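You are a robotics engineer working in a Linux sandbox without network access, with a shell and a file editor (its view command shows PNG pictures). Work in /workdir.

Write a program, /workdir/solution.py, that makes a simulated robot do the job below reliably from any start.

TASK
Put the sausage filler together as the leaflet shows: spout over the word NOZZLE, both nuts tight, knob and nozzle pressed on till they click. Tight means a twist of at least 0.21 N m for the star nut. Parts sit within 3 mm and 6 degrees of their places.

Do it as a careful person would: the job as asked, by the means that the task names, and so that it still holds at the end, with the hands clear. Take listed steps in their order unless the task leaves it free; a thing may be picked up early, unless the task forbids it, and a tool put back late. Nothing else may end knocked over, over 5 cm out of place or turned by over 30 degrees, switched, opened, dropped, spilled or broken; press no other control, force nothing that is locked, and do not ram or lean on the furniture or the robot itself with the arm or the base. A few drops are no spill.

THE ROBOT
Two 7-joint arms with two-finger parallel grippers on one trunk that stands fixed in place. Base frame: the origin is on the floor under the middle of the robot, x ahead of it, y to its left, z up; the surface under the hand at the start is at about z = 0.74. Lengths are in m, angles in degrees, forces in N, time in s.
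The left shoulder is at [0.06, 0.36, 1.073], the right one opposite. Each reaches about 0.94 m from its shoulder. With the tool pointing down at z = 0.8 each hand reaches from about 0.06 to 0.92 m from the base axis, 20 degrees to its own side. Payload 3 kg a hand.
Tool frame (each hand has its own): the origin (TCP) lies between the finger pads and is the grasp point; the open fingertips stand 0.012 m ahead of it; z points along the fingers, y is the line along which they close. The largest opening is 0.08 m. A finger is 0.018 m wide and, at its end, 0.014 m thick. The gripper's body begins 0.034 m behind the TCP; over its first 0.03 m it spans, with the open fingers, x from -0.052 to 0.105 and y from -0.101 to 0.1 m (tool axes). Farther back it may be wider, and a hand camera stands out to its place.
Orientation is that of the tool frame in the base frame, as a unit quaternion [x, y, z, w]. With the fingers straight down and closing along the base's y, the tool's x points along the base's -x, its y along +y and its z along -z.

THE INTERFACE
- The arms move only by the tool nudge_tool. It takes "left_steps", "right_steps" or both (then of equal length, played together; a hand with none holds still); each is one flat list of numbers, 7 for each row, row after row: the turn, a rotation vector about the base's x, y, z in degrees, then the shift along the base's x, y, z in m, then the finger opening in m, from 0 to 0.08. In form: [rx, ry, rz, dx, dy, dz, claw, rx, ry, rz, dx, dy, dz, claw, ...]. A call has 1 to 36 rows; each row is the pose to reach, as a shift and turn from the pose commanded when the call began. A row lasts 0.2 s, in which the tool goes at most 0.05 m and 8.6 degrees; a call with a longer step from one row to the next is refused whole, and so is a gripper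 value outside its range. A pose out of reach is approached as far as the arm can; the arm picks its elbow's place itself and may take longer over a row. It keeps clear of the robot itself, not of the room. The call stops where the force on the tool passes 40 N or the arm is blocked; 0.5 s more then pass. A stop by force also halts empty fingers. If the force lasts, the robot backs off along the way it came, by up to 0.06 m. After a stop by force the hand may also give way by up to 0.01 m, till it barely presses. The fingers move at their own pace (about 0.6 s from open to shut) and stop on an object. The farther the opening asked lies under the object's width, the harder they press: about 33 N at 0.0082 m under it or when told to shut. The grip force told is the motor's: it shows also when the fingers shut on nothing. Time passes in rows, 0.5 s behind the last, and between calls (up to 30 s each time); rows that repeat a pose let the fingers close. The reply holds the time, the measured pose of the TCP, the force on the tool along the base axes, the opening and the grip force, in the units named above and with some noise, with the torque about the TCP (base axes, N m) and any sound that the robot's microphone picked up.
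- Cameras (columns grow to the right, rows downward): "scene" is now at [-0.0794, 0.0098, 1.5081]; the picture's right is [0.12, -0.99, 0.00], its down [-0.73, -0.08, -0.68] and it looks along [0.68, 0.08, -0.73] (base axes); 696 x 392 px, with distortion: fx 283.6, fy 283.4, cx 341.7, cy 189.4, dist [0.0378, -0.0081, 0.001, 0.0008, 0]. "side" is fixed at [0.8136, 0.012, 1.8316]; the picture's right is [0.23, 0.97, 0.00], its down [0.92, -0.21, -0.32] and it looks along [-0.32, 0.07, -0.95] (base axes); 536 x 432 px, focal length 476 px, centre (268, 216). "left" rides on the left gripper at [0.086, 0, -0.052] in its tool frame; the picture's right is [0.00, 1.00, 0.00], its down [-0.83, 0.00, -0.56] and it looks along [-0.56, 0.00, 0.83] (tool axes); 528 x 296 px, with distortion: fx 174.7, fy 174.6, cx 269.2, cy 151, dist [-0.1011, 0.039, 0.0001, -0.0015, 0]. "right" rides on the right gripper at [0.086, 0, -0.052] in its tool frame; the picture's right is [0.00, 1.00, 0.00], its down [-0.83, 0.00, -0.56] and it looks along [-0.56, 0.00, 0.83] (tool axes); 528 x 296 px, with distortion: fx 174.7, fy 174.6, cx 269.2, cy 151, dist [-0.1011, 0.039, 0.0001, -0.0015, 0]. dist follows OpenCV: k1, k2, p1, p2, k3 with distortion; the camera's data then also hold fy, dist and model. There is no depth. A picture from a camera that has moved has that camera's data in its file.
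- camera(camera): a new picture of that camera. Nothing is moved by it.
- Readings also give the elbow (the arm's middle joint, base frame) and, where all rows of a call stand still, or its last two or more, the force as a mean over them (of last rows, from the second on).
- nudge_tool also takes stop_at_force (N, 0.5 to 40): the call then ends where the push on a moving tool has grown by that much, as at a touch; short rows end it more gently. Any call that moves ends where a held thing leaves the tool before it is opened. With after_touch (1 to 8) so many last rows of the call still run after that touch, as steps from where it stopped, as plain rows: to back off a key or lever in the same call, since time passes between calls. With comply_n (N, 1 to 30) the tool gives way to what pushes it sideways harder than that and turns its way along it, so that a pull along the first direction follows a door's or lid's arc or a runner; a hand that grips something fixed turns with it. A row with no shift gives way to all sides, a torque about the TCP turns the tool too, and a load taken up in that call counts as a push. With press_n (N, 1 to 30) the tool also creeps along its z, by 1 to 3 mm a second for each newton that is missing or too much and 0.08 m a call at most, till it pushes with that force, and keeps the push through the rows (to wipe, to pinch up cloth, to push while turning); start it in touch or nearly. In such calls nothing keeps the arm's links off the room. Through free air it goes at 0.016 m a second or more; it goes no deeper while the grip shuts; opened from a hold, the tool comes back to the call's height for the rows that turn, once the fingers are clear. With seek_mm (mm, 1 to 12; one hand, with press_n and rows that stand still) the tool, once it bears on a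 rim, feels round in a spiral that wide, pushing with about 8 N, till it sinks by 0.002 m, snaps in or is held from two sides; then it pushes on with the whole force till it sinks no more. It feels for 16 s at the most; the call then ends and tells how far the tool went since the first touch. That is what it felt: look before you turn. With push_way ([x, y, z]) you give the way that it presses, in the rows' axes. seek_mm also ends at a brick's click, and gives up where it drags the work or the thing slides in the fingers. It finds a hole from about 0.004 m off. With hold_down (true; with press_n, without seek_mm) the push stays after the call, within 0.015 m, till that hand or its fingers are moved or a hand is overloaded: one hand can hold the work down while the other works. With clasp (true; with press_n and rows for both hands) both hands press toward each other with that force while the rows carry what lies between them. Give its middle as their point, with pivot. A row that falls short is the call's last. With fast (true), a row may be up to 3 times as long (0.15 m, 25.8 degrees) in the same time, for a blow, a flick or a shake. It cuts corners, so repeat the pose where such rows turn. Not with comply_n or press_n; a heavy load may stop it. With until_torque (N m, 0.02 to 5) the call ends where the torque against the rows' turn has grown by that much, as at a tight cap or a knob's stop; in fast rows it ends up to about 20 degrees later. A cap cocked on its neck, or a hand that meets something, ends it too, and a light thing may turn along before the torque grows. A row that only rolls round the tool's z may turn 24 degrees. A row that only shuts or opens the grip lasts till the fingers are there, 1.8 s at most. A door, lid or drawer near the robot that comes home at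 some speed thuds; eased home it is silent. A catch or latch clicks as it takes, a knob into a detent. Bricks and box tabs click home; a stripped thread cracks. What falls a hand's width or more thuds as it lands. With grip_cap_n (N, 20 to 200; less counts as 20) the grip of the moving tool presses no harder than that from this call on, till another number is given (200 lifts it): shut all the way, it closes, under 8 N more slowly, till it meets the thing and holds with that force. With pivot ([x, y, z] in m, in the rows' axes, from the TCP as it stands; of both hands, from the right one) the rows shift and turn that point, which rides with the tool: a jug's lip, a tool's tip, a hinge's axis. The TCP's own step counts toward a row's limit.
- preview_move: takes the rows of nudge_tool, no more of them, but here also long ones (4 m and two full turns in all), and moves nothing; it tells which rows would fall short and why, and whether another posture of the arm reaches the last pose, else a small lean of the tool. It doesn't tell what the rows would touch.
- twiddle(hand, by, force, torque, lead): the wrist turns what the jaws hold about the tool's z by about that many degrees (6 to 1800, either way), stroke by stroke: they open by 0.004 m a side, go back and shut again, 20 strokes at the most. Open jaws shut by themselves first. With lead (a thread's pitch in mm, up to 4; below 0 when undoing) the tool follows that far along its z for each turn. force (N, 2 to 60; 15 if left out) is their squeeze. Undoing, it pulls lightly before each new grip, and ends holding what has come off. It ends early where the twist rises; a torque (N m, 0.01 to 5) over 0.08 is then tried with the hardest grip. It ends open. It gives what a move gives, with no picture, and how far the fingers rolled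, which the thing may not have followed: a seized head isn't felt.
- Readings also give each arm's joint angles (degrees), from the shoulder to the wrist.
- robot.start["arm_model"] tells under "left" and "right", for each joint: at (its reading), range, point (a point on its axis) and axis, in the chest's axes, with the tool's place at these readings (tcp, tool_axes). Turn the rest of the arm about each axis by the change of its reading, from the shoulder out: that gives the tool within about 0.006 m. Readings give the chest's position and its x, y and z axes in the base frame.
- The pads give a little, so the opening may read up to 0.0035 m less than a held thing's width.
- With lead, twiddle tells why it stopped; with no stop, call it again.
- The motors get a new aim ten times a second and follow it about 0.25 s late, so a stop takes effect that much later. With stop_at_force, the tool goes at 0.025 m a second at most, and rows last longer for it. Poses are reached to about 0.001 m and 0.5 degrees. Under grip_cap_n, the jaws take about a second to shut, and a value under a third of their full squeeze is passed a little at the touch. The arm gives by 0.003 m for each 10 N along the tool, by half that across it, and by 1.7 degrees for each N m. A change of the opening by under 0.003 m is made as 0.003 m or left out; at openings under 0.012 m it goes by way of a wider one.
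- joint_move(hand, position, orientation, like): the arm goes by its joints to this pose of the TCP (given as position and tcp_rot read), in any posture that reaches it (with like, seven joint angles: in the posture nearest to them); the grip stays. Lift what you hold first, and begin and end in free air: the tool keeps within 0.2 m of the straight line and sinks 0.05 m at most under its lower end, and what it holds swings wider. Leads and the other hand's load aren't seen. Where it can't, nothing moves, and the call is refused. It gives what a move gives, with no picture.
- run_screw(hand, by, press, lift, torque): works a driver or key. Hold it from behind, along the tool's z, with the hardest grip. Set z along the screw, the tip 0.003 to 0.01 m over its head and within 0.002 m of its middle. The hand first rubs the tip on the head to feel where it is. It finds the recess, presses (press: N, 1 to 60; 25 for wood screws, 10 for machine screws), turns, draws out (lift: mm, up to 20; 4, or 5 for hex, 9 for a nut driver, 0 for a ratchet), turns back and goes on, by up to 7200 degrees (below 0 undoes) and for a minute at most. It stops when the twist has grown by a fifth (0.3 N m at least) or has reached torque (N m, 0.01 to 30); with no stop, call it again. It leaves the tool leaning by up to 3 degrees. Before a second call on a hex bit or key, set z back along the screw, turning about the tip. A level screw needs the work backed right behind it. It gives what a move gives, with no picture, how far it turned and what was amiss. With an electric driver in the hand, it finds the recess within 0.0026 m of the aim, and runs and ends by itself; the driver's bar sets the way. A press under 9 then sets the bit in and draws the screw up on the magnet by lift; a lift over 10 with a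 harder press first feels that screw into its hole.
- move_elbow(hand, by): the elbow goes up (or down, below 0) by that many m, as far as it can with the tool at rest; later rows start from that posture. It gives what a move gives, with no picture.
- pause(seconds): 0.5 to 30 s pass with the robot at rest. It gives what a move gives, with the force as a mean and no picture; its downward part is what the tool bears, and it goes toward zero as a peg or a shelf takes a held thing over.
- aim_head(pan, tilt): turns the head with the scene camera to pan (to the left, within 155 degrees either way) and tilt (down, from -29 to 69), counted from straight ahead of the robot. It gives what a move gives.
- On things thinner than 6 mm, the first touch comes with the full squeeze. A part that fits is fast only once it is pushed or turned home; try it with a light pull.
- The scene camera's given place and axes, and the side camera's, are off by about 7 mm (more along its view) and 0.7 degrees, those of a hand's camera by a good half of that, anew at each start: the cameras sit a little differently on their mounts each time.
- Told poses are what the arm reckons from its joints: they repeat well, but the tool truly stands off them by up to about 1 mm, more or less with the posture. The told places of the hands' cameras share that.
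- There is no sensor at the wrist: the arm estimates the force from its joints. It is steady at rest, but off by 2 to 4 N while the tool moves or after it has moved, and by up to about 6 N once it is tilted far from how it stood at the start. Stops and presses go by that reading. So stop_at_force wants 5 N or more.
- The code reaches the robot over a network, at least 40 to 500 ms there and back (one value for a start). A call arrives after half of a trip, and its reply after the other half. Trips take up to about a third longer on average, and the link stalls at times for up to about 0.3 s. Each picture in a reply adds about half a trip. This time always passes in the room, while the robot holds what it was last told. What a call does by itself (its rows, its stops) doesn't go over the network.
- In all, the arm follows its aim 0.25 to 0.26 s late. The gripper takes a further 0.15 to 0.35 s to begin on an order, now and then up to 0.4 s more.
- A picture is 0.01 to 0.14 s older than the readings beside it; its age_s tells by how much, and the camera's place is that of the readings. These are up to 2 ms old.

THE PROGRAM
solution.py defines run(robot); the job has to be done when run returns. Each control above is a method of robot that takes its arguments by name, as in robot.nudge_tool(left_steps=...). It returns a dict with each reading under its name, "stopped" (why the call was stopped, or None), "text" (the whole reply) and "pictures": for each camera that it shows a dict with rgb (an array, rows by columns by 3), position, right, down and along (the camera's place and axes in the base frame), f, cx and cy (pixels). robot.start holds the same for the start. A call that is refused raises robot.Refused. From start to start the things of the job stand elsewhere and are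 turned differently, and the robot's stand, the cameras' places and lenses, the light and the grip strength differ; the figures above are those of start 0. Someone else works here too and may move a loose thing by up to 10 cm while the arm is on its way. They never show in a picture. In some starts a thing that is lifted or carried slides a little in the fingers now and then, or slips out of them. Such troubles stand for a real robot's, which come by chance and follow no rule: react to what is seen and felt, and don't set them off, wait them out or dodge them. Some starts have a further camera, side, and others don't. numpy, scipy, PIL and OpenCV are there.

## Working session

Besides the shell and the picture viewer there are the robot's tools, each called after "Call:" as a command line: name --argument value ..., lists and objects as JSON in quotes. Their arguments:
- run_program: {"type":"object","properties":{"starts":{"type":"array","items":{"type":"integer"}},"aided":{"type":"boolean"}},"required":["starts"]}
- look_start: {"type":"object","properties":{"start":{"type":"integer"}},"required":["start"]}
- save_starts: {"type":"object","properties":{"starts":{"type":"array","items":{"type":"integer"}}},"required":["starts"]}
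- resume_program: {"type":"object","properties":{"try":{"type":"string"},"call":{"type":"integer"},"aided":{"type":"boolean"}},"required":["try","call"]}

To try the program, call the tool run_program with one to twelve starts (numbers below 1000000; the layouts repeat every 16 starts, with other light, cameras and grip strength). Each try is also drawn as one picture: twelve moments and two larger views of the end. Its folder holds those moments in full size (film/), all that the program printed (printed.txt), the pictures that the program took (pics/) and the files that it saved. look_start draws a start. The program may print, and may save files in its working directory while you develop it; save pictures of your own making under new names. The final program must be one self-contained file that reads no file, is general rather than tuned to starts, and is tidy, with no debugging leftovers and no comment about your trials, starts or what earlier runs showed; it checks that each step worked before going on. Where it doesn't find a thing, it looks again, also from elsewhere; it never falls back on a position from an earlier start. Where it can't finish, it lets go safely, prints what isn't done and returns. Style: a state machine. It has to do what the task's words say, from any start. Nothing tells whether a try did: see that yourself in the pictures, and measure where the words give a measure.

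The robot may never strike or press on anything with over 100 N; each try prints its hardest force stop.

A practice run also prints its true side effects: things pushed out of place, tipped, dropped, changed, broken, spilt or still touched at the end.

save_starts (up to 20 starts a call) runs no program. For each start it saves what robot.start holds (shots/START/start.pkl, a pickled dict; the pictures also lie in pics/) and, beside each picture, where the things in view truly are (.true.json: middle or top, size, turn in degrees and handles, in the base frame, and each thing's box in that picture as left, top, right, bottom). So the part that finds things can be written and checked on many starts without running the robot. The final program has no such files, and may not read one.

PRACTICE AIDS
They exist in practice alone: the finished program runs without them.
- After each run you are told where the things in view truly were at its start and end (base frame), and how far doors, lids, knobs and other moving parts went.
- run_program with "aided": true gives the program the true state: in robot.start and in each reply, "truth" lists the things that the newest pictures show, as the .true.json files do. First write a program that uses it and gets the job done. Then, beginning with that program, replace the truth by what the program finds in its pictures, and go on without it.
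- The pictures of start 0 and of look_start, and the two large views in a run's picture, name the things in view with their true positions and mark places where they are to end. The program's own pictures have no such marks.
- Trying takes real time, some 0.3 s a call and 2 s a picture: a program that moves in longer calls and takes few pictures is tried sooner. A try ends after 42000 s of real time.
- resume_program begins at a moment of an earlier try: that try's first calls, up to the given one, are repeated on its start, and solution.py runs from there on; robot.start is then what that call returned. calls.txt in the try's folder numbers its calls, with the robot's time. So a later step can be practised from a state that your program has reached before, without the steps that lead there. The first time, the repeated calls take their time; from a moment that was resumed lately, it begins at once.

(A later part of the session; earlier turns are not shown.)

```bash
cd /workdir && cat src/00_head.py src/10_shapes.py src/15_parts.py
```

```text
"""Assembles the sausage filler with two arms, guided by the hand cameras and by touch.

Lengths are in metres and angles in degrees; a pose is a 4 x 4 matrix in the base frame.
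Every part has its own frame: the origin in the middle of its foot, z along its axis.
"""
import math

import cv2
import numpy as np
from scipy.optimize import least_squares
from scipy.spatial.transform import Rotation

MM = 0.001
EX, EY, EZ = np.eye(3)


# ---------------------------------------------------------------- geometry

def unit(v):
    v = np.asarray(v, float)
    return v / np.maximum(np.linalg.norm(v, axis=-1, keepdims=True), 1e-12)


def turn(axis, degrees):
    return Rotation.from_rotvec(unit(axis) * math.radians(degrees)).as_matrix()


def rotvec(matrix):
    return Rotation.from_matrix(matrix).as_rotvec()


def pose(position=(0, 0, 0), rotation=None):
    out = np.eye(4)
    out[:3, 3] = position
    if rotation is not None:
        out[:3, :3] = rotation
    return out


def inverse(t):
    return pose(-t[:3, :3].T @ t[:3, 3], t[:3, :3].T)


def apply(t, points):
    return np.asarray(points, float) @ t[:3, :3].T + t[:3, 3]


def shifted(t, shift):
    return pose(t[:3, 3] + shift, t[:3, :3])


def turned(t, rotation, about):
    return pose(about + rotation @ (t[:3, 3] - about), rotation @ t[:3, :3])


def angle(a, b):
    return math.degrees(math.acos(np.clip(unit(a) @ unit(b), -1, 1)))


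def swing(a, b):
    """The shortest rotation that takes direction a to direction b."""
    axis = np.cross(a, b)
    if np.linalg.norm(axis) < 1e-9:
        axis = np.cross(a, EX if abs(unit(a)[0]) < 0.9 else EY)
    return turn(axis, angle(a, b))


def heading(v):
    return math.degrees(math.atan2(v[1], v[0]))


def level(degrees):
    return np.array([math.cos(math.radians(degrees)), math.sin(math.radians(degrees)), 0.0])


def wrap(degrees, period=360.0):
    return (degrees + period / 2) % period - period / 2


def flat(v):
    return math.hypot(v[0], v[1])


# ---------------------------------------------------------------- shapes

class Lathe:
    """A solid swept round z from a closed profile of (radius, height) in mm, counter-clockwise.

    `outline` gives a section other than a circle, as (x, y) points for radius 1.
    A lathe that is not `solid` only lends its edges, as the rim of a hole does.
    """
    CELL = 0.25 * MM

    def __init__(self, profile, outline=None, frame=None, solid=True, paint=None):
        self.profile = np.array(profile, float) * MM
        self.frame = np.eye(4) if frame is None else frame
        self.back = inverse(self.frame)
        self.solid, self.paint, self.round = solid, paint, outline is None
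        if outline is None:
            a = np.linspace(-np.pi, np.pi, 48, endpoint=False)
            outline = np.c_[np.cos(a), np.sin(a)]
        self.outline = np.asarray(outline, float)
        self.low, self.high = self.profile[:, 1].min(), self.profile[:, 1].max()
        self.reach = self.profile[:, 0].max() * np.linalg.norm(self.outline, axis=1).max()
        dense = np.concatenate([np.linspace(a, b, 40) for a, b in
                                zip(self.outline, np.roll(self.outline, -1, 0))])
        self.scale = np.interp(np.linspace(-np.pi, np.pi, 721), np.arctan2(dense[:, 1], dense[:, 0]),
                               np.linalg.norm(dense, axis=1), period=2 * np.pi)
        cells = np.round((self.profile - [0, self.low]) / self.CELL).astype(np.int32)
        self.mask = np.zeros((cells[:, 1].max() + 1, cells[:, 0].max() + 2), np.uint8)
        cv2.fillPoly(self.mask, [cells], 1)

    def inside(self, points):
        p = apply(self.back, points)
        r = np.hypot(p[..., 0], p[..., 1])
        if not self.round:
            r = r / self.scale[((np.arctan2(p[..., 1], p[..., 0]) + np.pi) * 360 / np.pi).astype(int)]
        col = np.minimum((r / self.CELL + 0.5).astype(int), self.mask.shape[1] - 1)
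        row = np.clip(((p[..., 2] - self.low) / self.CELL + 0.5).astype(int), 0, self.mask.shape[0] - 1)
        return (self.mask[row, col] > 0) & (p[..., 2] > self.low) & (p[..., 2] < self.high)

    def blocks(self, points, eye):
        """Which points this solid hides from the eye."""
        ray = unit(eye - points)
        p, d = apply(self.back, points), ray @ self.back[:3, :3].T
        a = np.maximum(d[:, 0] ** 2 + d[:, 1] ** 2, 1e-9)
        b = (p[:, 0] * d[:, 0] + p[:, 1] * d[:, 1]) / a
        half = np.sqrt(np.maximum(b * b - (p[:, 0] ** 2 + p[:, 1] ** 2 - self.reach ** 2) / a, 0))
        dz = np.where(np.abs(d[:, 2]) < 1e-6, 1e-6, d[:, 2])
        z0, z1 = (self.low - p[:, 2]) / dz, (self.high - p[:, 2]) / dz
        start = np.maximum(np.maximum(-b - half, np.minimum(z0, z1)), 0.0)
        end = np.minimum(-b + half, np.maximum(z0, z1))
        met = np.flatnonzero(end > start + 1e-4)
        hidden = np.zeros(len(points), bool)
        if len(met):
            t = start[met, None] + (end - start)[met, None] * np.linspace(0.02, 0.98, 20)
            hidden[met] = self.inside(points[met, None] + t[..., None] * ray[met, None]).any(1)
        return hidden

    def samples(self, step):
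        """Points along the mesh's edges (place, tangent, two face normals, crease) and on its faces."""
        v = np.dstack([self.profile[:, :1] * self.outline[:, 0], self.profile[:, :1] * self.outline[:, 1],
                       np.repeat(self.profile[:, 1:], len(self.outline), 1)])
        v = apply(self.frame, v)
        up, on = np.roll(v, -1, 0), np.roll(v, -1, 1)
        across = np.cross(np.roll(up, -1, 1) - v, up - on)
        area = np.linalg.norm(across, axis=2) / 2
        normal = unit(across)
        edges = []
        for end, other in ((on, np.roll(normal, 1, 0)), (up, np.roll(normal, 1, 1))):
            a, b, n, m = (x.reshape(-1, 3) for x in (v, end, normal, other))
            length, cos = np.linalg.norm(b - a, axis=1), np.sum(n * m, 1)
            length[(np.linalg.norm(n, axis=1) < 0.5) | (np.linalg.norm(m, axis=1) < 0.5) | (cos > 0.99999)] = 0
            if end is up:
                length = length.reshape(area.shape).T.ravel()
                a, b, n, m = (x.reshape(*area.shape, 3).transpose(1, 0, 2).reshape(-1, 3) for x in (a, b, n, m))
                cos = np.sum(n * m, 1)
            total = np.cumsum(length)
            at = np.arange(step / 2, total[-1], step)
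            i = np.searchsorted(total, at)
            share = ((total[i] - at) / length[i])[:, None]
            edges.append(np.c_[b[i] + (a[i] - b[i]) * share, unit(b[i] - a[i]), n[i], m[i], cos[i] < 0.8])
        total = np.cumsum(area.ravel())
        i = np.searchsorted(total, np.arange(0, total[-1], (2 * step) ** 2) + 1e-12)
        share = (np.arange(len(i)) * 0.618 % 1)[:, None]
        a, b = ((v + on) / 2).reshape(-1, 3), ((up + np.roll(up, -1, 1)) / 2).reshape(-1, 3)
        return np.vstack(edges), np.c_[a[i] + (b[i] - a[i]) * share, normal.reshape(-1, 3)[i]]


class Shape:
    """A rigid part made of lathes, with the edges and faces that a camera can see of it."""

    def __init__(self, lathes, step=1.5 * MM):
        self.lathes = lathes
        sampled = [lathe.samples(step) for lathe in lathes]
        edges = np.vstack([e for e, _ in sampled])
        self.points, self.tangent, self.face_a, self.face_b = (edges[:, k:k + 3] for k in (0, 3, 6, 9))
        self.crease = edges[:, 12] > 0
        self.hole = np.concatenate([np.full(len(e), not lathe.solid) for lathe, (e, _) in zip(lathes, sampled)])
        self.skin = np.vstack([f for lathe, (_, f) in zip(lathes, sampled) if lathe.solid])
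        self.painted = np.vstack([f for lathe, (_, f) in zip(lathes, sampled) if lathe.paint] or [self.skin])
        low, high = self.points.min(0), self.points.max(0)
        self.middle, self.radius = (low + high) / 2, np.linalg.norm(high - low) / 2
        self.cloud = self.points[np.unique(np.round(self.points / (4 * MM)), axis=0, return_index=True)[1]]
        self.low, self.high = low, high

    def blocks(self, points, eye):
        hidden = np.zeros(len(points), bool)
        for lathe in self.lathes:
            if lathe.solid:
                hidden |= lathe.blocks(points, eye)
        return hidden

    def contour(self, eye, most):
        """Points and tangents of the edges seen from the eye, and which of them are silhouette."""
        ray = eye - self.points
        a, b = np.sum(ray * self.face_a, 1) > 0, np.sum(ray * self.face_b, 1) > 0
        i = np.flatnonzero((a != b) | (self.crease & a))
        i = i[::max(1, round(len(i) / most))]
        lifted = self.points[i] + 0.5 * MM * (unit(self.face_a[i] + self.face_b[i]) + unit(ray[i]))
        i = i[~self.blocks(lifted, eye)]
        return self.points[i], self.tangent[i], (a != b)[i] & ~self.hole[i]


def ring(inner, outer, low, high):
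    return [(inner, low), (outer, low), (outer, high), (inner, high)]


def rounded(half_x, half_y, corner):
    """A rectangle with rounded corners, for a lathe of radius half_x."""
    out = []
    for k, (sx, sy) in enumerate(((1, 1), (-1, 1), (-1, -1), (1, -1))):
        a = np.radians(90 * k + np.linspace(0, 90, 7))
        out.append(np.c_[sx * (half_x - corner) + corner * np.cos(a), sy * (half_y - corner) + corner * np.sin(a)])
    return np.vstack(out) / half_x


def at_mm(x, y, z=0.0, rotation=None):
    return pose(np.array([x, y, z]) * MM, rotation)


def lobes(count, depth):
    a = np.linspace(-np.pi, np.pi, 60, endpoint=False)
    r = 1 - depth * (1 - np.cos(count * a)) / 2
    return np.c_[r * np.cos(a), r * np.sin(a)]


ROD_Y = 55.0
PLATE_TOP = 14 * MM
SHAPES = {
    "stand": Shape([Lathe(ring(0, 54.6, 3, 14), rounded(55, 90, 14), paint=True),
                    Lathe(ring(29.8, 35.2, 14, 19))]
                   + [Lathe(ring(0, 3.9, 20, 188), frame=at_mm(0, y)) for y in (-ROD_Y, ROD_Y)], 3 * MM),
    "head": Shape([Lathe([(0, 0), (28.3, 0), (28.3, 29), (34.4, 32.6), (34.4, 47), (32.4, 47), (30.7, 44), (30.7, 33),
                          (23, 33), (23, 30), (7, 14), (0, 14)], paint=True),
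                   Lathe([(6, 27), (10, 27), (10, 38), (8.5, 38), (8.5, 55.5), (6, 55.5)],
                         frame=at_mm(0, 0, 19, turn(EY, -90)))], 2 * MM),
    "ring": Shape([Lathe(ring(23, 30, 0, 5))], 2 * MM),
    "barrel": Shape([Lathe(ring(27, 30, 0, 105))], 3 * MM),
    "plunger": Shape([Lathe(ring(0, 26, 0, 14), paint=True), Lathe(ring(0, 5, 14, 167))], 2 * MM),
    "bar": Shape([Lathe(ring(0, 18, 0, 12), rounded(18, 70, 7))]
                 + [Lathe(ring(0, r, 11.9, 12), frame=at_mm(0, y), solid=False)
                    for y, r in ((-ROD_Y, 5), (0, 10.5), (ROD_Y, 5))], 2 * MM),
    "bush": Shape([Lathe([(5.4, 0), (9.7, 0), (9.9, 10), (14, 10), (14, 20), (5.4, 20)])], 1.2 * MM),
    "nut": Shape([Lathe([(0, 8), (14.5, 8), (16.7, 10), (16.7, 20.3), (15, 22), (0, 22)], lobes(5, 0.18), paint=True),
                  Lathe(ring(4, 8, 0, 8))], 1.2 * MM),
    "knob": Shape([Lathe([(5, 0), (12, 0), (12, 7), (20.3, 14.5), (22, 18.5), (22, 22.5), (20.5, 25.8), (17, 28), (11, 29.5), (0, 30), (0, 15),
                          (5, 15)])]),
    "nozzle": Shape([Lathe([(9, 0), (13, 0), (13, 24), (8, 48), (6.5, 85), (5, 85), (6, 48), (9, 20)])]),
    "holder": Shape([Lathe(ring(13, 20, 0, 10))]),
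    "board": Shape([Lathe(ring(0, 160, -12, 0), rounded(160, 430, 14))], 8 * MM),
    "leaflet": Shape([Lathe(ring(0, 100, -210, 210), [(0.965, -0.88), (0, 1.77), (-0.965, -0.88)],
                            at_mm(0, 0, 88, turn(EX, 90)))], 8 * MM),
}
```

```bash
cd /workdir && cat src/20_view.py src/25_calib.py
```

```text
# ---------------------------------------------------------------- pictures

def sample(image, uv):
    shape = uv.shape[:-1]
    if uv.size == 0:
        return np.zeros(shape + image.shape[2:], np.float32)
    uv = uv.reshape(-1, 2).astype(np.float32)
    pad = -len(uv) % 256
    grid = np.vstack([uv, np.zeros((pad, 2), np.float32)]).reshape(-1, 256, 2)
    out = cv2.remap(image, grid, None, cv2.INTER_LINEAR, borderMode=cv2.BORDER_CONSTANT)
    return out.reshape(len(uv) + pad, -1)[:len(uv)].reshape(shape + image.shape[2:])


class View:
    """One picture with its camera, and the hand that carried it, if any."""

    def __init__(self, picture, mount=None, opening=None, grey=(0.0, 0.0, 0.0)):
        self.rgb = np.ascontiguousarray(picture["rgb"][..., :3])
        self.size = np.array(self.rgb.shape[1::-1])
        self.told_focal = np.array([picture["f"], picture.get("fy", picture["f"])], float)
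        self.centre = np.array([picture["cx"], picture["cy"]], float) - 0.5
        self.dist = np.array(picture.get("dist", np.zeros(5)), float)
        u, _, vt = np.linalg.svd(np.array([picture["right"], picture["down"], picture["along"]], float).T)
        self.told = pose(picture["position"], u @ vt)
        self.opening, self.grey = opening, np.array(grey, np.float32)
        self.tool = None if opening is None else self.told @ inverse(CAMERA)
        self._tensor = None
        self.remount(np.zeros(7) if mount is None else mount)

    def remount(self, mount):
        """Corrects the told camera by a shift and a turn in its own axes and a share of its focal length."""
        self.pose = self.told @ pose(mount[:3], Rotation.from_rotvec(mount[3:6]).as_matrix())
        self.focal = self.told_focal * (1 + mount[6])
        self.eye = self.pose[:3, 3]

    def project(self, points):
        p = (points - self.eye) @ self.pose[:3, :3]
        ahead = p[..., 2] > 0.01
        x, y = (np.clip(p[..., k] / np.where(ahead, p[..., 2], 1.0), -3, 3) for k in (0, 1))
        k1, k2, p1, p2, k3 = self.dist
        rr = x * x + y * y
        radial = 1 + rr * (k1 + rr * (k2 + rr * k3))
        uv = np.stack([x * radial + 2 * p1 * x * y + p2 * (rr + 2 * x * x),
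                       y * radial + p1 * (rr + 2 * y * y) + 2 * p2 * x * y], -1) * self.focal + self.centre
        uv[~ahead | (rr > 4.5)] = -999.0
        return uv

    def shows(self, uv, margin=3):
        return np.all((uv > margin) & (uv < self.size - 1 - margin), -1)

    def rays(self, uv):
        """Directions through these pixels, in the camera's own axes, with z = 1."""
        lens = np.array([[self.focal[0], 0, self.centre[0]], [0, self.focal[1], self.centre[1]], [0, 0, 1]])
        xy = cv2.undistortPointsIter(np.asarray(uv, float).reshape(-1, 1, 2), lens, self.dist, None, None,
                                     (cv2.TERM_CRITERIA_COUNT, 30, 0)).reshape(-1, 2)
        return np.c_[xy, np.ones(len(xy))]

    @property
    def tensor(self):
        """The colour gradient's outer product relative to the local brightness, at twice the resolution."""
        if self._tensor is None:
            big = cv2.resize(self.rgb.astype(np.float32), None, fx=2, fy=2, interpolation=cv2.INTER_CUBIC)
            r, g, b = cv2.split(big)
            grey = cv2.GaussianBlur((r + g + b) / 3, (0, 0), 1.1)
            gain = 1 / (cv2.GaussianBlur(grey, (0, 0), 5) + 30)
            out = np.zeros(big.shape, np.float32)
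            for channel in (grey, cv2.GaussianBlur(r - b, (0, 0), 1.6) * 0.8,
                            cv2.GaussianBlur(g - (r + b) / 2, (0, 0), 1.6) * 0.8):
                gx, gy = (cv2.Sobel(channel, cv2.CV_32F, dx, 1 - dx) * gain / 4 for dx in (1, 0))
                out += cv2.merge([gx * gx, gx * gy, gy * gy])
            self._tensor = out
        return self._tensor

    def tones(self, points):
        """The colours at these points: log brightness, log red to green and log blue to green, less the grey's."""
        r, g, b = np.moveaxis(sample(self.rgb, self.project(points)).astype(np.float32) + 8, -1, 0)
        return np.log(np.stack([(r + g + b) / 3, r / g, b / g], -1)) - self.grey

    def edge(self, uv, normal):
        """How strong an edge runs through each pixel across the given normal."""
        j = sample(self.tensor, uv * 2 + 0.5)
        nx, ny = normal[..., 0], normal[..., 1]
        across = j[..., 0] * nx * nx + 2 * j[..., 1] * nx * ny + j[..., 2] * ny * ny
        return np.sqrt(np.maximum(3 * across - 2 * (j[..., 0] + j[..., 2]), 0))

    def behind_fingers(self, points):
        hidden = np.zeros(len(points), bool)
        if self.tool is None:
            return hidden
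        back = inverse(self.tool)
        p, eye = apply(back, points), apply(back, self.eye)
        for side in (1, -1):
            for (y0, z0), (y1, z1), thick, half in FINGER_LINKS:
                along = unit([0, side * (y1 - y0), z1 - z0])
                axes = np.array([EX, np.cross(along, EX), along])
                middle = np.array([0, side * (self.opening / 2 + (y0 + y1) / 2), (z0 + z1) / 2])
                extent = np.array([half, thick / 2, math.hypot(y1 - y0, z1 - z0) / 2])
                a, d = (p - middle) @ axes.T, (eye - p) @ axes.T + 1e-9
                t0, t1 = (-extent - a) / d, (extent - a) / d
                hidden |= np.maximum(np.minimum(t0, t1).max(1), 0) < np.minimum(np.maximum(t0, t1).min(1), 1)
        return hidden

    def sees(self, points, others=()):
        """Which points lie in the picture, hidden neither by the fingers nor by the other (shape, pose)s."""
        seen = self.shows(self.project(points)) & ~self.behind_fingers(points)
        for shape, place in others:
            i = np.flatnonzero(seen)
            ray, to = unit(self.eye - points[i]), apply(place, shape.middle) - points[i]
            i = i[np.linalg.norm(np.cross(ray, to), axis=1) < shape.radius]
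            if len(i):
                back = inverse(place)
                eye, p = apply(back, self.eye), apply(back, points[i])
                seen[i] = ~shape.blocks(p + unit(eye - p) * MM, eye)
        return seen

    def normals(self, points, tangents):
        uv = self.project(points)
        along = self.project(points + tangents * 1e-4) - uv
        return uv, unit(along[:, ::-1] * [1, -1])

    def match(self, uv, normal, reach):
        """Offsets along the normals to the best edges nearby, and how far each may be trusted."""
        step = 0.5 if reach > 2 else 0.25
        offsets = np.arange(-reach - step, reach + 1.5 * step, step)
        strength = self.edge(uv[:, None] + offsets[:, None] * normal[:, None], normal[:, None])
        left, mid, right = strength[:, :-2], strength[:, 1:-1], strength[:, 2:]
        merit = mid / (mid + EDGE) * ((mid >= left) & (mid > right))
        merit = merit ** 2 * np.exp(-0.5 * (offsets[1:-1] / (0.6 * reach)) ** 2)
        rows, k = np.arange(len(uv)), merit.argmax(1)
        left, mid, right = left[rows, k], mid[rows, k], right[rows, k]
        fine = np.clip((right - left) / np.maximum(2 * (2 * mid - left - right), 1e-9), -0.5, 0.5)
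        return offsets[k + 1] + fine * step, (mid / (mid + EDGE)) ** 2 * (merit[rows, k] > 0)


EDGE = 0.05
CAMERA = pose([0.0863, 0.0, -0.052], np.array([EY, unit([-0.827, 0, -0.5622]), unit([-0.5622, 0, 0.827])]).T)
FINGER_LINKS = [((0.0070, -0.0072), (0.0070, 0.0130), 0.0156, 0.0098),
                ((0.0120, -0.0040), (0.0240, -0.0280), 0.0080, 0.0110),
                ((0.0130, -0.0240), (0.0130, -0.0420), 0.0280, 0.0110)]


def outline_in(view, shape, place, others, most):
    """The part's edges that this view shows: points, pixels, normals and which are silhouette."""
    points, tangents, rim = shape.contour(apply(inverse(place), view.eye), most)
    points, tangents = apply(place, points), tangents @ place[:3, :3].T
    keep = view.sees(points, others) & (np.abs(np.sum(unit(view.eye - points) * tangents, 1)) < 0.97)
    return (points[keep], *view.normals(points[keep], tangents[keep]), rim[keep])


def leeway(shift, degrees, axes=None):
    """The information matrix of a pose known to these spreads along and about the axes."""
    spread = np.r_[np.broadcast_to(shift, 3), np.radians(np.broadcast_to(degrees, 3))]
    frame = np.kron(np.eye(2), np.eye(3) if axes is None else axes)
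    return frame @ np.diag(spread ** -2.0) @ frame.T


def fit(shape, guess, views, prior, others=(), reaches=(5, 4, 3, 2, 1.5, 1.2), most=240, pivot=None):
    """Moves the part from the guess till its edges lie on those in the views."""
    pivot = shape.middle if pivot is None else pivot
    place = guess
    for reach in reaches:
        centre = apply(place, pivot)
        away = np.r_[centre - apply(guess, pivot), rotvec(place[:3, :3] @ guess[:3, :3].T)]
        rows, misses, trusts = [], [], []
        for view in views:
            points, uv, normal, _ = outline_in(view, shape, place, others, most)
            if len(points) < 6:
                continue
            miss, trust = view.match(uv, normal, reach)
            slope = np.stack([np.sum((view.project(points + 1e-4 * e) - uv) * normal, 1) for e in np.eye(3)], 1) * 1e4
            rows.append(np.c_[slope, np.cross(points - centre, slope)])
            misses.append(miss)
            trusts.append(trust)
        if not rows:
            break
        rows, misses, trusts = np.vstack(rows), np.concatenate(misses), np.concatenate(trusts)
        step = np.zeros(6)
        for _ in range(4):
            weight = trusts / (1 + ((misses - rows @ step) / (0.35 * reach)) ** 2) / max(reach / 1.5, 1) ** 2
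            step = np.linalg.solve(rows.T * weight @ rows + prior, rows.T * weight @ misses - prior @ away)
        place = shifted(turned(place, Rotation.from_rotvec(step[3:]).as_matrix(), centre), step[:3])
    return place


def agreement(shape, place, views, others=(), most=240):
    """From 0 to 1: how much of the part's visible edge lies on edges in the views."""
    total = count = 0.0
    for view in views:
        points, uv, normal, rim = outline_in(view, shape, place, others, most)
        if len(points):
            miss, trust = view.match(uv, normal, 1.5)
            weight = np.where(rim, 1.0, 0.5)
            total += np.sum(weight * np.sqrt(trust) * np.exp(-0.5 * (miss / 0.8) ** 2))
            count += weight.sum()
    return total / (count + 5)


# ---------------------------------------------------------------- calibration

FINGER_EDGES = [((8.7, 8.3, -4.45), (8.7, 3.1, -4.45), 6), ((8.7, 9.38, -2.2), (8.7, 9.28, 8.3), 14),
                ((8.7, 13.5, 10.6), (8.7, 3.1, 10.6), 9), ((8.7, 14.31, 8.6), (8.7, 14.4, -0.8), 14),
                ((8.9, 16.1, -5.7), (9.9, 24.0, -19.1), 16), ((-8.7, 3.7, -4.45), (-8.7, 7.3, -4.45), 4)]
MOUNT_SPREAD = np.array([3 * MM, 3 * MM, 6 * MM, 0.005, 0.005, 0.005, 0.006])


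def finger_edges(view):
    """The fingers' sharp edges, as points and tangents in the base frame."""
    points, tangents = [], []
    for a, b, count in FINGER_EDGES:
        for mirror in ([1, 1, 1], [1, -1, 1]):
            points.append((np.linspace(a, b, count) * MM + EY * view.opening / 2) * mirror)
            tangents.append(np.tile(unit(np.subtract(b, a)) * mirror, (count, 1)))
    return apply(view.tool, np.vstack(points)), np.vstack(tangents) @ view.tool[:3, :3].T


def lattice(*spans):
    """All combinations from (reach, step) spans about zero."""
    axes = [np.arange(-round(reach / step), round(reach / step) + 1) * step for reach, step in spans]
    return np.stack(np.meshgrid(*axes, indexing="ij"), -1).reshape(-1, len(axes))


def edge_votes(view, points, normal, shifts):
    """For each shift of the points, the edge strength that they collect."""
    strength = view.edge(view.project(points + shifts[:, None]), normal)
    return (strength / (strength + EDGE)).sum(1)


def rough_mount(views):
    """The camera's shift on its mount, from where the fingers show."""
    shifts = lattice((9 * MM, 0.9 * MM), (9 * MM, 0.9 * MM), (17 * MM, 1.7 * MM))
    votes = np.zeros(len(shifts))
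    for view in views:
        points, tangents = (x[::2] for x in finger_edges(view))
        votes += edge_votes(view, points, view.normals(points, tangents)[1], -shifts @ view.pose[:3, :3].T)
    return np.r_[shifts[votes.argmax()], np.zeros(4)]


def calibrate(groups, mounts, stand):
    """Fits the hand cameras' mounts and the stand's place together, to the fingers' and the stand's edges."""
    mounts = np.array(mounts)
    count = mounts.size + 4
    for reach in (4, 3, 2, 2, 1.5, 1.5, 1.2):
        spread = np.r_[np.tile(MOUNT_SPREAD, len(groups)), 0.05, 0.05, 0.05, 0.5]
        normal_matrix = np.diag(spread ** -2.0)
        pull = -np.r_[mounts.ravel(), np.zeros(4)] / spread ** 2
        for k, views in enumerate(groups):
            for view in views:
                view.remount(mounts[k])
                fingers, tangents = finger_edges(view)
                uv, normal = view.normals(fingers, tangents)
                points, stand_uv, stand_normal, _ = outline_in(view, SHAPES["stand"], stand, (), 300)
                points, uv, normal = np.vstack([fingers, points]), np.vstack([uv, stand_uv]), np.vstack([normal, stand_normal])
                on_stand = np.arange(len(points)) >= len(fingers)
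                miss, trust = view.match(uv, normal, reach)
                weight = trust * view.shows(uv) * np.where(on_stand, 0.3, 1.0) / (1 + (miss / (0.35 * reach)) ** 2)
                rows = np.zeros((len(points), count))
                for i, move in enumerate((EX, EY, EZ, np.cross(EZ, points - stand[:3, 3]))):
                    rows[:, i - 4] = np.sum((view.project(points + 1e-5 * move) - uv) * normal, 1) * 1e5 * on_stand
                for i, change in enumerate(np.eye(7) * 1e-5):
                    view.remount(mounts[k] + change)
                    rows[:, 7 * k + i] = np.sum((view.project(points) - uv) * normal, 1) * 1e5
                normal_matrix += rows.T * weight @ rows
                pull += rows.T * weight @ miss
        step = np.linalg.solve(normal_matrix, pull)
        mounts = mounts + step[:-4].reshape(mounts.shape)
        stand = pose(stand[:3, 3] + step[-4:-1], turn(EZ, math.degrees(step[-1])) @ stand[:3, :3])
    for mount, views in zip(mounts, groups):
        for view in views:
            view.remount(mount)
    return mounts, stand


def redness(rgb):
    r, g, b = cv2.split(rgb.astype(np.float32))
    return (np.clip((r / (g + 8) - 1.35) / 0.3, 0, 1) * (b > 0.72 * g) * (r > 1.05 * b)).astype(np.float32)


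def rough_stand(views, height):
    """Where a red plate of the stand's size lies at about this height, and how well it shows (0 to 1)."""
    cell = 3 * MM
    x, y = np.meshgrid(np.arange(0.15, 1.1, cell), np.arange(-0.7, 0.7, cell), indexing="ij")
    points = np.dstack([x, y, np.full_like(x, height)])
    red = np.sort([sample(redness(view.rgb), view.project(points)) for view in views], 0)[-2:].mean(0)
    u, v = lattice((0.135, cell), (0.135, cell)).T
    best = (-1.0, None)
    for yaw in range(-90, 90, 5):
        a, b = np.abs(np.c_[u, v, 0 * u] @ turn(EZ, yaw))[:, :2].T
        inner, outer = (a < 0.055) & (b < 0.09), (a < 0.075) & (b < 0.11)
        kernel = inner / inner.sum() - (outer & ~inner) / (outer & ~inner).sum()
        score = cv2.filter2D(red, -1, kernel.reshape(int(math.sqrt(len(u))), -1).astype(np.float32))
        i = np.unravel_index(score.argmax(), score.shape)
        if score[i] > best[0]:
            best = (float(score[i]), pose([x[i], y[i], height - PLATE_TOP], turn(EZ, yaw)))
    return best


def search(shape, guess, views, shifts, yaws=(0,), others=(), most=90):
    """The best of the guess's shifted and turned copies, by the edge strength under their outlines."""
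    best = (-1.0, guess)
    for yaw in yaws:
        place = turned(guess, turn(EZ, yaw), apply(guess, shape.middle))
        votes, count = np.zeros(len(shifts)), 5
        for view in views:
            points, _, normal, _ = outline_in(view, shape, place, others, most)
            if len(points):
                votes += edge_votes(view, points, normal, shifts)
                count += len(points)
        if votes.max() / count > best[0]:
            best = (votes.max() / count, shifted(place, shifts[votes.argmax()]))
    return best[1]
```

```bash
cd /workdir && cat src/30_scene.py src/40_arm.py; cat build.sh devlog.py exp/common.py
```

```text
# ---------------------------------------------------------------- room to move

def box(x0, x1, y0, y1, z0, z1):
    """A box from its bounds in mm, as the pose of its middle and its half extents."""
    return at_mm((x0 + x1) / 2, (y0 + y1) / 2, (z0 + z1) / 2), np.abs([x1 - x0, y1 - y0, z1 - z0]) * MM / 2


def placed(t, boxes):
    return [(t @ middle, half) for middle, half in boxes]


def gap(points, boxes):
    """The least distance from the points to the boxes, below zero inside them."""
    least = 1.0
    for middle, half in boxes:
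        out = np.abs((points - middle[:3, 3]) @ middle[:3, :3]) - half
        far = out.max(1)
        near = far < 0.05
        if near.any():
            least = min(least, np.min(np.linalg.norm(np.maximum(out[near], 0), axis=1) + np.minimum(far[near], 0)))
    return min(least, 0.05)


def wires(boxes):
    """Points along the boxes' edges."""
    return np.vstack([apply(middle, BOX_EDGES * half) for middle, half in boxes])


BOX_EDGES = np.unique([np.roll([s, a, b], k) for k in range(3) for a in (-1, 1) for b in (-1, 1)
                       for s in np.linspace(-1, 1, 7)], axis=0)
FINGER_BOXES = [(-9, 9, 0, 15, -5, 12), (-10, 10, 0, 22, -14, -5), (-11, 11, 0, 27, -42, -14)]
HAND_BOXES = [box(-17, 17, -102, 102, -46, -34.5), box(-26, 26, -102, 102, -92, -44), box(-32, 32, -102, 102, -105, -88),
              box(-52, 0, -16, 16, -92, -45), box(74, 107, -14, 14, -92, -49), box(0, 100, -14, 14, -110, -72),
              box(-45, 45, -90, 90, -150, -100)]
WRIST_BOXES = {sign: [box(-46, 46, -46, 46, -300, -100), box(35, 160, -125 * sign, 55 * sign, -265, -155)] for sign in (1, -1)}


class Thing:
    """A part, or a fixture, where it was last seen."""

    def __init__(self, kind, place):
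        self.kind, self.shape, self.pose = kind, SHAPES[kind], place

    @property
    def middle(self):
        return apply(self.pose, self.shape.middle)

    @property
    def axis(self):
        return self.pose[:3, 2]


class Scene:
    """What is known of the work place: the table, board and leaflet as slabs, and the things on them."""

    def __init__(self):
        self.slabs = []
        self.things = []

    def others(self, *without):
        return [(thing.shape, thing.pose) for thing in self.things if thing not in without]

    def cloud(self, *without):
        return np.vstack([apply(place, shape.cloud) for shape, place in self.others(*without)])

    def room(self, boxes, cloud):
        """How far the boxes stay from the cloud's points and from the slabs."""
        return min(gap(cloud, boxes), gap(wires(boxes), self.slabs))


# ---------------------------------------------------------------- arms

DOWN = np.diag([-1.0, 1.0, -1.0])
OPEN = 0.08
UPPER_ARM, FOREARM = 0.3266, 0.3928


def attitude(yaw=0.0, tilt=0.0):
    """The tool's axes. At yaw 0 the camera is on the robot's side; a tilt of 34 makes it look straight down."""
    return turn(EZ, yaw) @ turn(EY, tilt) @ DOWN


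def looking_at(target, rotation, distance):
    return pose(target - rotation @ apply(CAMERA, EZ * distance), rotation)


class Arm:
    """One arm with its gripper and camera. Its readings come from the rig's latest reply."""

    def __init__(self, rig, side):
        self.rig, self.side = rig, side
        self.sign = 1 if side == "left" else -1
        self.claw = OPEN
        self.mount = np.zeros(7)
        self.offset = np.zeros(3)
        chest = pose(rig.readings["chest position"], np.array(rig.readings["chest axes"]).T)
        self.shoulder = apply(chest, rig.readings["arm_model"][side]["point"][0])

    def reading(self, name):
        return self.rig.readings[f"{self.side}_{name}"]

    @property
    def pose(self):
        return pose(self.position, Rotation.from_quat(self.reading("tcp_rot")).as_matrix())

    @property
    def position(self):
        return self.reading("position") + self.offset

    @property
    def opening(self):
        return self.reading("width")

    @property
    def force(self):
        return np.array(self.reading("contact_force"), float)

    def split(self, tool):
        """A pose's attitude as a lean from the vertical and a yaw, the yaw within the wrist's range."""
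        lean = swing(-EZ, tool[:3, 2])
        middle = heading(tool[:3, 3] - self.shoulder) - 45.0 * self.sign
        return rotvec(lean), middle + wrap(heading(lean.T @ tool[:3, 1]) - 90 - middle)

    def wrist(self, tool):
        """The frame of the wrist (the tool's, with x toward the forearm) and the arm's span, elbow up."""
        knuckle = centre = apply(tool, [0, 0, -0.21])
        for _ in range(3):
            span, way = np.linalg.norm(centre - self.shoulder), unit(centre - self.shoulder)
            along = (UPPER_ARM ** 2 - FOREARM ** 2 + span ** 2) / (2 * span)
            elbow = self.shoulder + way * along + unit(EZ - way * way[2]) * math.sqrt(max(UPPER_ARM ** 2 - along ** 2, 0))
            across = unit(np.cross(tool[:3, 2], elbow - knuckle))
            centre = knuckle + 0.088 * np.cross(across, tool[:3, 2])
        axes = np.array([np.cross(across, tool[:3, 2]), across, tool[:3, 2]]).T
        return pose(tool[:3, 3], axes), np.linalg.norm(centre - self.shoulder)

    def slack(self, tool):
        """How far the pose lies within the arm's reach, in m; a degree of the wrist's roll counts as a mm."""
        wrist, span = self.wrist(tool)
        roll = -heading(wrist[:3, :3].T @ tool[:3, 0])
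        yaw = self.split(tool)[1] - heading(tool[:3, 3] - self.shoulder)
        spare = 160 - max(abs(wrap(roll + 45 * self.sign)), abs(yaw + 45 * self.sign))
        return min(UPPER_ARM + FOREARM - 0.015 - span, span - 0.2, spare * MM)

    def boxes(self, tool, opening):
        """The fingers, the hand and the wrist at this pose."""
        half = opening / 2 / MM
        fingers = [box(x0, x1, side * (half + y0), side * (half + y1), z0, z1)
                   for x0, x1, y0, y1, z0, z1 in FINGER_BOXES for side in (1, -1)]
        return placed(tool, fingers + HAND_BOXES) + placed(self.wrist(tool)[0], WRIST_BOXES[self.sign])

    def line(self, start, end, step=0.04, spin=7.5):
        """Poses from start to end, at most one row's way apart."""
        (lean0, yaw0), (lean1, yaw1) = self.split(start), self.split(end)
        sweep = math.hypot(math.degrees(np.linalg.norm(lean1 - lean0)), yaw1 - yaw0) * 1.1
        count = max(1, math.ceil(np.linalg.norm(end[:3, 3] - start[:3, 3]) / step), math.ceil(sweep / spin))
        return [pose(start[:3, 3] + (end[:3, 3] - start[:3, 3]) * s,
                     Rotation.from_rotvec(lean0 + (lean1 - lean0) * s).as_matrix() @ attitude(yaw0 + (yaw1 - yaw0) * s))
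                for s in np.arange(1, count + 1) / count]

    def rows(self, poses):
        here = self.pose
        return {f"{self.side}_steps": [float(v) for t in poses for v in (
            *np.degrees(rotvec(t[:3, :3] @ here[:3, :3].T)), *(t[:3, 3] - here[:3, 3]), self.claw)]}

    def play(self, poses, **options):
        """Runs through the poses; tells why the arm stopped, or None."""
        while poses:
            here = self.pose
            far = [np.linalg.norm(rotvec(t[:3, :3] @ here[:3, :3].T)) > 2.6 for t in poses[:36]] + [True]
            count = far.index(True)
            stopped = self.rig.call("nudge_tool", **self.rows(poses[:count]), **options)["stopped"]
            if stopped:
                return stopped
            poses = poses[count:]
        return None

    def path(self, targets, step=0.04, spin=7.5):
        poses = [self.pose]
        for target in targets:
            poses += self.line(poses[-1], target, step, spin)
        return poses[1:]

    def move(self, *targets, claw=None, step=0.04, spin=7.5, rest=1, **options):
        self.claw = self.claw if claw is None else float(np.clip(claw, 0, OPEN))
        poses = self.path(targets, step, spin)
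        return self.play(poses + poses[-1:] * rest, **options)

    def shift(self, by, **options):
        return self.move(shifted(self.pose, by), **options)

    def grip(self, claw, **options):
        self.claw = float(np.clip(claw, 0, OPEN))
        self.play([self.pose] * 3, **options)

    def look(self):
        picture = self.rig.call("camera", camera=self.side)["pictures"][self.side]
        view = View(picture, self.mount, self.opening)
        self.offset = view.tool[:3, 3] - self.reading("position")
        return view


class Rig:
    """The robot's interface, with the latest readings and sounds."""

    def __init__(self, robot):
        self.robot = robot
        self.readings = dict(robot.start)
        self.left, self.right = Arm(self, "left"), Arm(self, "right")
        self.arms = (self.left, self.right)

    def call(self, tool, **arguments):
        reply = getattr(self.robot, tool)(**arguments)
        self.readings.update(reply)
        return reply


#!/bin/bash
# build.sh exp.py : library + logging + experiment -> solution.py
cd /workdir; cat src/[0-9]*.py devlog.py $1 > solution.py; python3 -c "import ast;ast.parse(open('solution.py').read())"

# ---- development logging
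import pickle, atexit
np.set_printoptions(precision=4, suppress=True, linewidth=170)
LOG=[]; TAG=['']; LOGF=open('log.txt','w')
def note(*a):
    print(*a,file=LOGF); LOGF.flush()
_call=Rig.call
def _logged(self,tool,**kw):
    r=_call(self,tool,**kw)
    self.n=getattr(self,'n',0)+1
    if r.get('truth'): self.truth=r['truth']
    side='left' if ('left_steps' in kw or kw.get('hand')=='left' or kw.get('camera')=='left') else 'right'
    if tool=='camera':
        c=kw['camera']; arm=getattr(self,c,None)
        LOG.append(dict(tag=TAG[0],n=self.n,side=c,pic=r['pictures'][c],tool=arm and arm.pose,opening=arm and arm.opening,mount=arm and arm.mount,truth=r.get('truth')))
        note(f'#{self.n} camera {c} [{len(LOG)-1}] {TAG[0]}')
    elif tool=='preview_move': note(f'#{self.n} preview {side}', r['text'][:300].replace('\n',' | '))
    else:
        std=('time','left_','right_','chest','head pan','left joints','right joints','truth')
        extra=' | '.join(l for l in r['text'].split('\n') if not l.startswith(std+('stops so far',))).replace('; the commanded pose now lies on the row\'s line, as far along as the tool got','').replace('the force on the tool changed by as much as was asked','TOUCH')
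        o=' '.join(f'{k}={np.round(v,3)}' for k,v in kw.items() if not k.endswith('steps') and k!='hand')
        note(f"#{self.n} t{r.get('time')} {tool[:7]} {side[0]} {o or ''} p{r.get(side+'_position')} F{r.get(side+'_contact_force')} M{r.get(side+'_moment')} w{r.get(side+'_width')} g{r.get(side+'_finger_force')} {extra[:400]}")
    return r
Rig.call=_logged
def dump(): pickle.dump(LOG,open('log.pkl','wb'))
def truth(rig,name): return [t for t in getattr(rig,'truth',rig.robot.start.get('truth')) if t['name'].endswith(name)]
def run(robot):
    try: main(robot)
    finally: dump()
def mm(v): return np.round(np.asarray(v)*1e3,1)
def show(p): return f"{mm(p[:3,3])} lean{np.round(np.degrees(p[:2,2]),1)} yaw{heading(p[:3,0]):.1f}"
def showh(h): return f"{mm(h[:3,3])} ax{np.round(h[:3,2],3)}"
def survey(rig):
    _,st=rough_stand([View(rig.robot.start['pictures'][c]) for c in('scene','left','right')],0.766); S=st[:3,3]+[0,0,0.008]
    for A in rig.arms: park(A)
    G=[]
    for A in rig.arms:
        g=A.sign; G.append([])
        for (x,y),yaw,tilt,d,w in [((-0.04,0.34),0,20,0.33,0.08),((0.02,0.36),45,15,0.33,0.05),((-0.08,0.28),-70,15,0.33,0.02),((0.02,0.08),-50,20,0.33,0.065),((-0.12,0.08),0,25,0.31,0.035),((0.0,0.12),0,0,0.37,0.08)]:
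            A.move(looking_at(S+[x,g*y,0],attitude(g*yaw,tilt),d),claw=w,rest=2); G[-1].append(A.look())
        park(A)
    M=[rough_mount(g[:3]) for g in G]
    for g,m in zip(G,M):
        for v in g: v.remount(m)
    vs=[g[i] for g in G for i in (3,4)]
    _,st=rough_stand(vs,0.766)
    st=search(SHAPES['stand'],st,vs,lattice((6*MM,2*MM),(6*MM,2*MM),(12*MM,3*MM)),(-4,-2,0,2,4))
    M,st=calibrate(G,M,st)
    for A,m in zip(rig.arms,M): A.mount=m
    note('stand',show(st)); return st,G[0]+G[1]
def park(A): A.move(pose([*A.position[:2],max(A.position[2],1.05)],A.pose[:3,:3]),pose([0.35,A.sign*0.5,1.1],attitude()))
def seed(rig,name,k=0):
    t=[t for t in rig.robot.start['truth'] if t['name'].endswith(name)][k]; c=np.array(t['centre'])
    if name=='head': return pose(c+[0.0105,0,-0.0235])
    R=turn(EZ,t['yaw'])@turn(EY,t['tilt'])
    if name=='bar': R=turn(EZ,t['yaw']+90)
    if name=='nut': R=turn(EZ,t['yaw']-18)
    return pose(c-R@[0,0,t['size'][2]/2],R)
def precise(A,t):
    s=A.move(t,step=0.02,rest=2)
    if not s and np.linalg.norm(A.position-t[:3,3])>0.0003: s=A.move(t,rest=2)
    return s
def pick(rig,A,name,guess,grasp,claw,views,back=0.06,free=(0.1,0.1,5)):
    sh=SHAPES[name]; TAG[0]='pick '+name
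    guess=fit(sh,guess,views,leeway([.002,.002,.0007],free)); t=grasp(guess)
    A.move(pose([*A.position[:2],1.03],A.pose[:3,:3]),pose([*t[:2,3],1.03],t[:3,:3]),shifted(t,[0,0,back]),claw=0.08,rest=2); v=A.look()
    p=fit(sh,guess,[v],leeway([.002,.002,.0004],free)); note(name,'far',show(guess),'near',show(p),agreement(sh,p,[v])); t=grasp(p)
    A.move(shifted(t,[0,0,0.025]),claw=claw,rest=2); precise(A,t); A.grip(0.0)
    h=inverse(A.pose)@p; rig.call('pause',seconds=0.5,) ; A.shift([0,0,0.04],step=0.015,rest=2)
    return held(A,name,h)
def held(A,name,h):
    v=A.look(); sh=SHAPES[name]; TAG[0]='held '+name
    p=fit(sh,v.tool@h,[v],leeway([.002,.001,.001],[1,2,3],v.tool[:3,:3]),pivot=inverse(h)[:3,3]); h2=inverse(v.tool)@p
    note(name,'held',showh(h),'->',showh(h2),agreement(sh,p,[v])); LOG[-1]['items']=[(name,p)]; return h2
def over(A,t,z):
    A.move(pose([*A.position[:2],z],A.pose[:3,:3]),pose([*t[:2,3],z],t[:3,:3]))
def refit(A,name,guess,others):
    v=A.look(); sh=SHAPES[name]; p=fit(sh,guess,[v],leeway([.002,.002,.0005],[0.1,0.1,1]),[(SHAPES[n],q) for n,q in others]); note(name,'seen',show(guess),'->',show(p),agreement(sh,p,[v],[(SHAPES[n],q) for n,q in others])); LOG[-1]['items']=[(name,p)]+others; return p
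def lower(A,t,extra=0.003,force=8):
    s=A.move(shifted(t,[0,0,-extra]),step=0.004,stop_at_force=force,rest=0); note('lowered: left',mm(A.position-t[:3,3]),s); return s
def tr(rig,name):
    rig.call('camera',camera='scene'); note('TRUTH',[(t['centre'],t['yaw'],t['tilt']) for t in truth(rig,name)])
```

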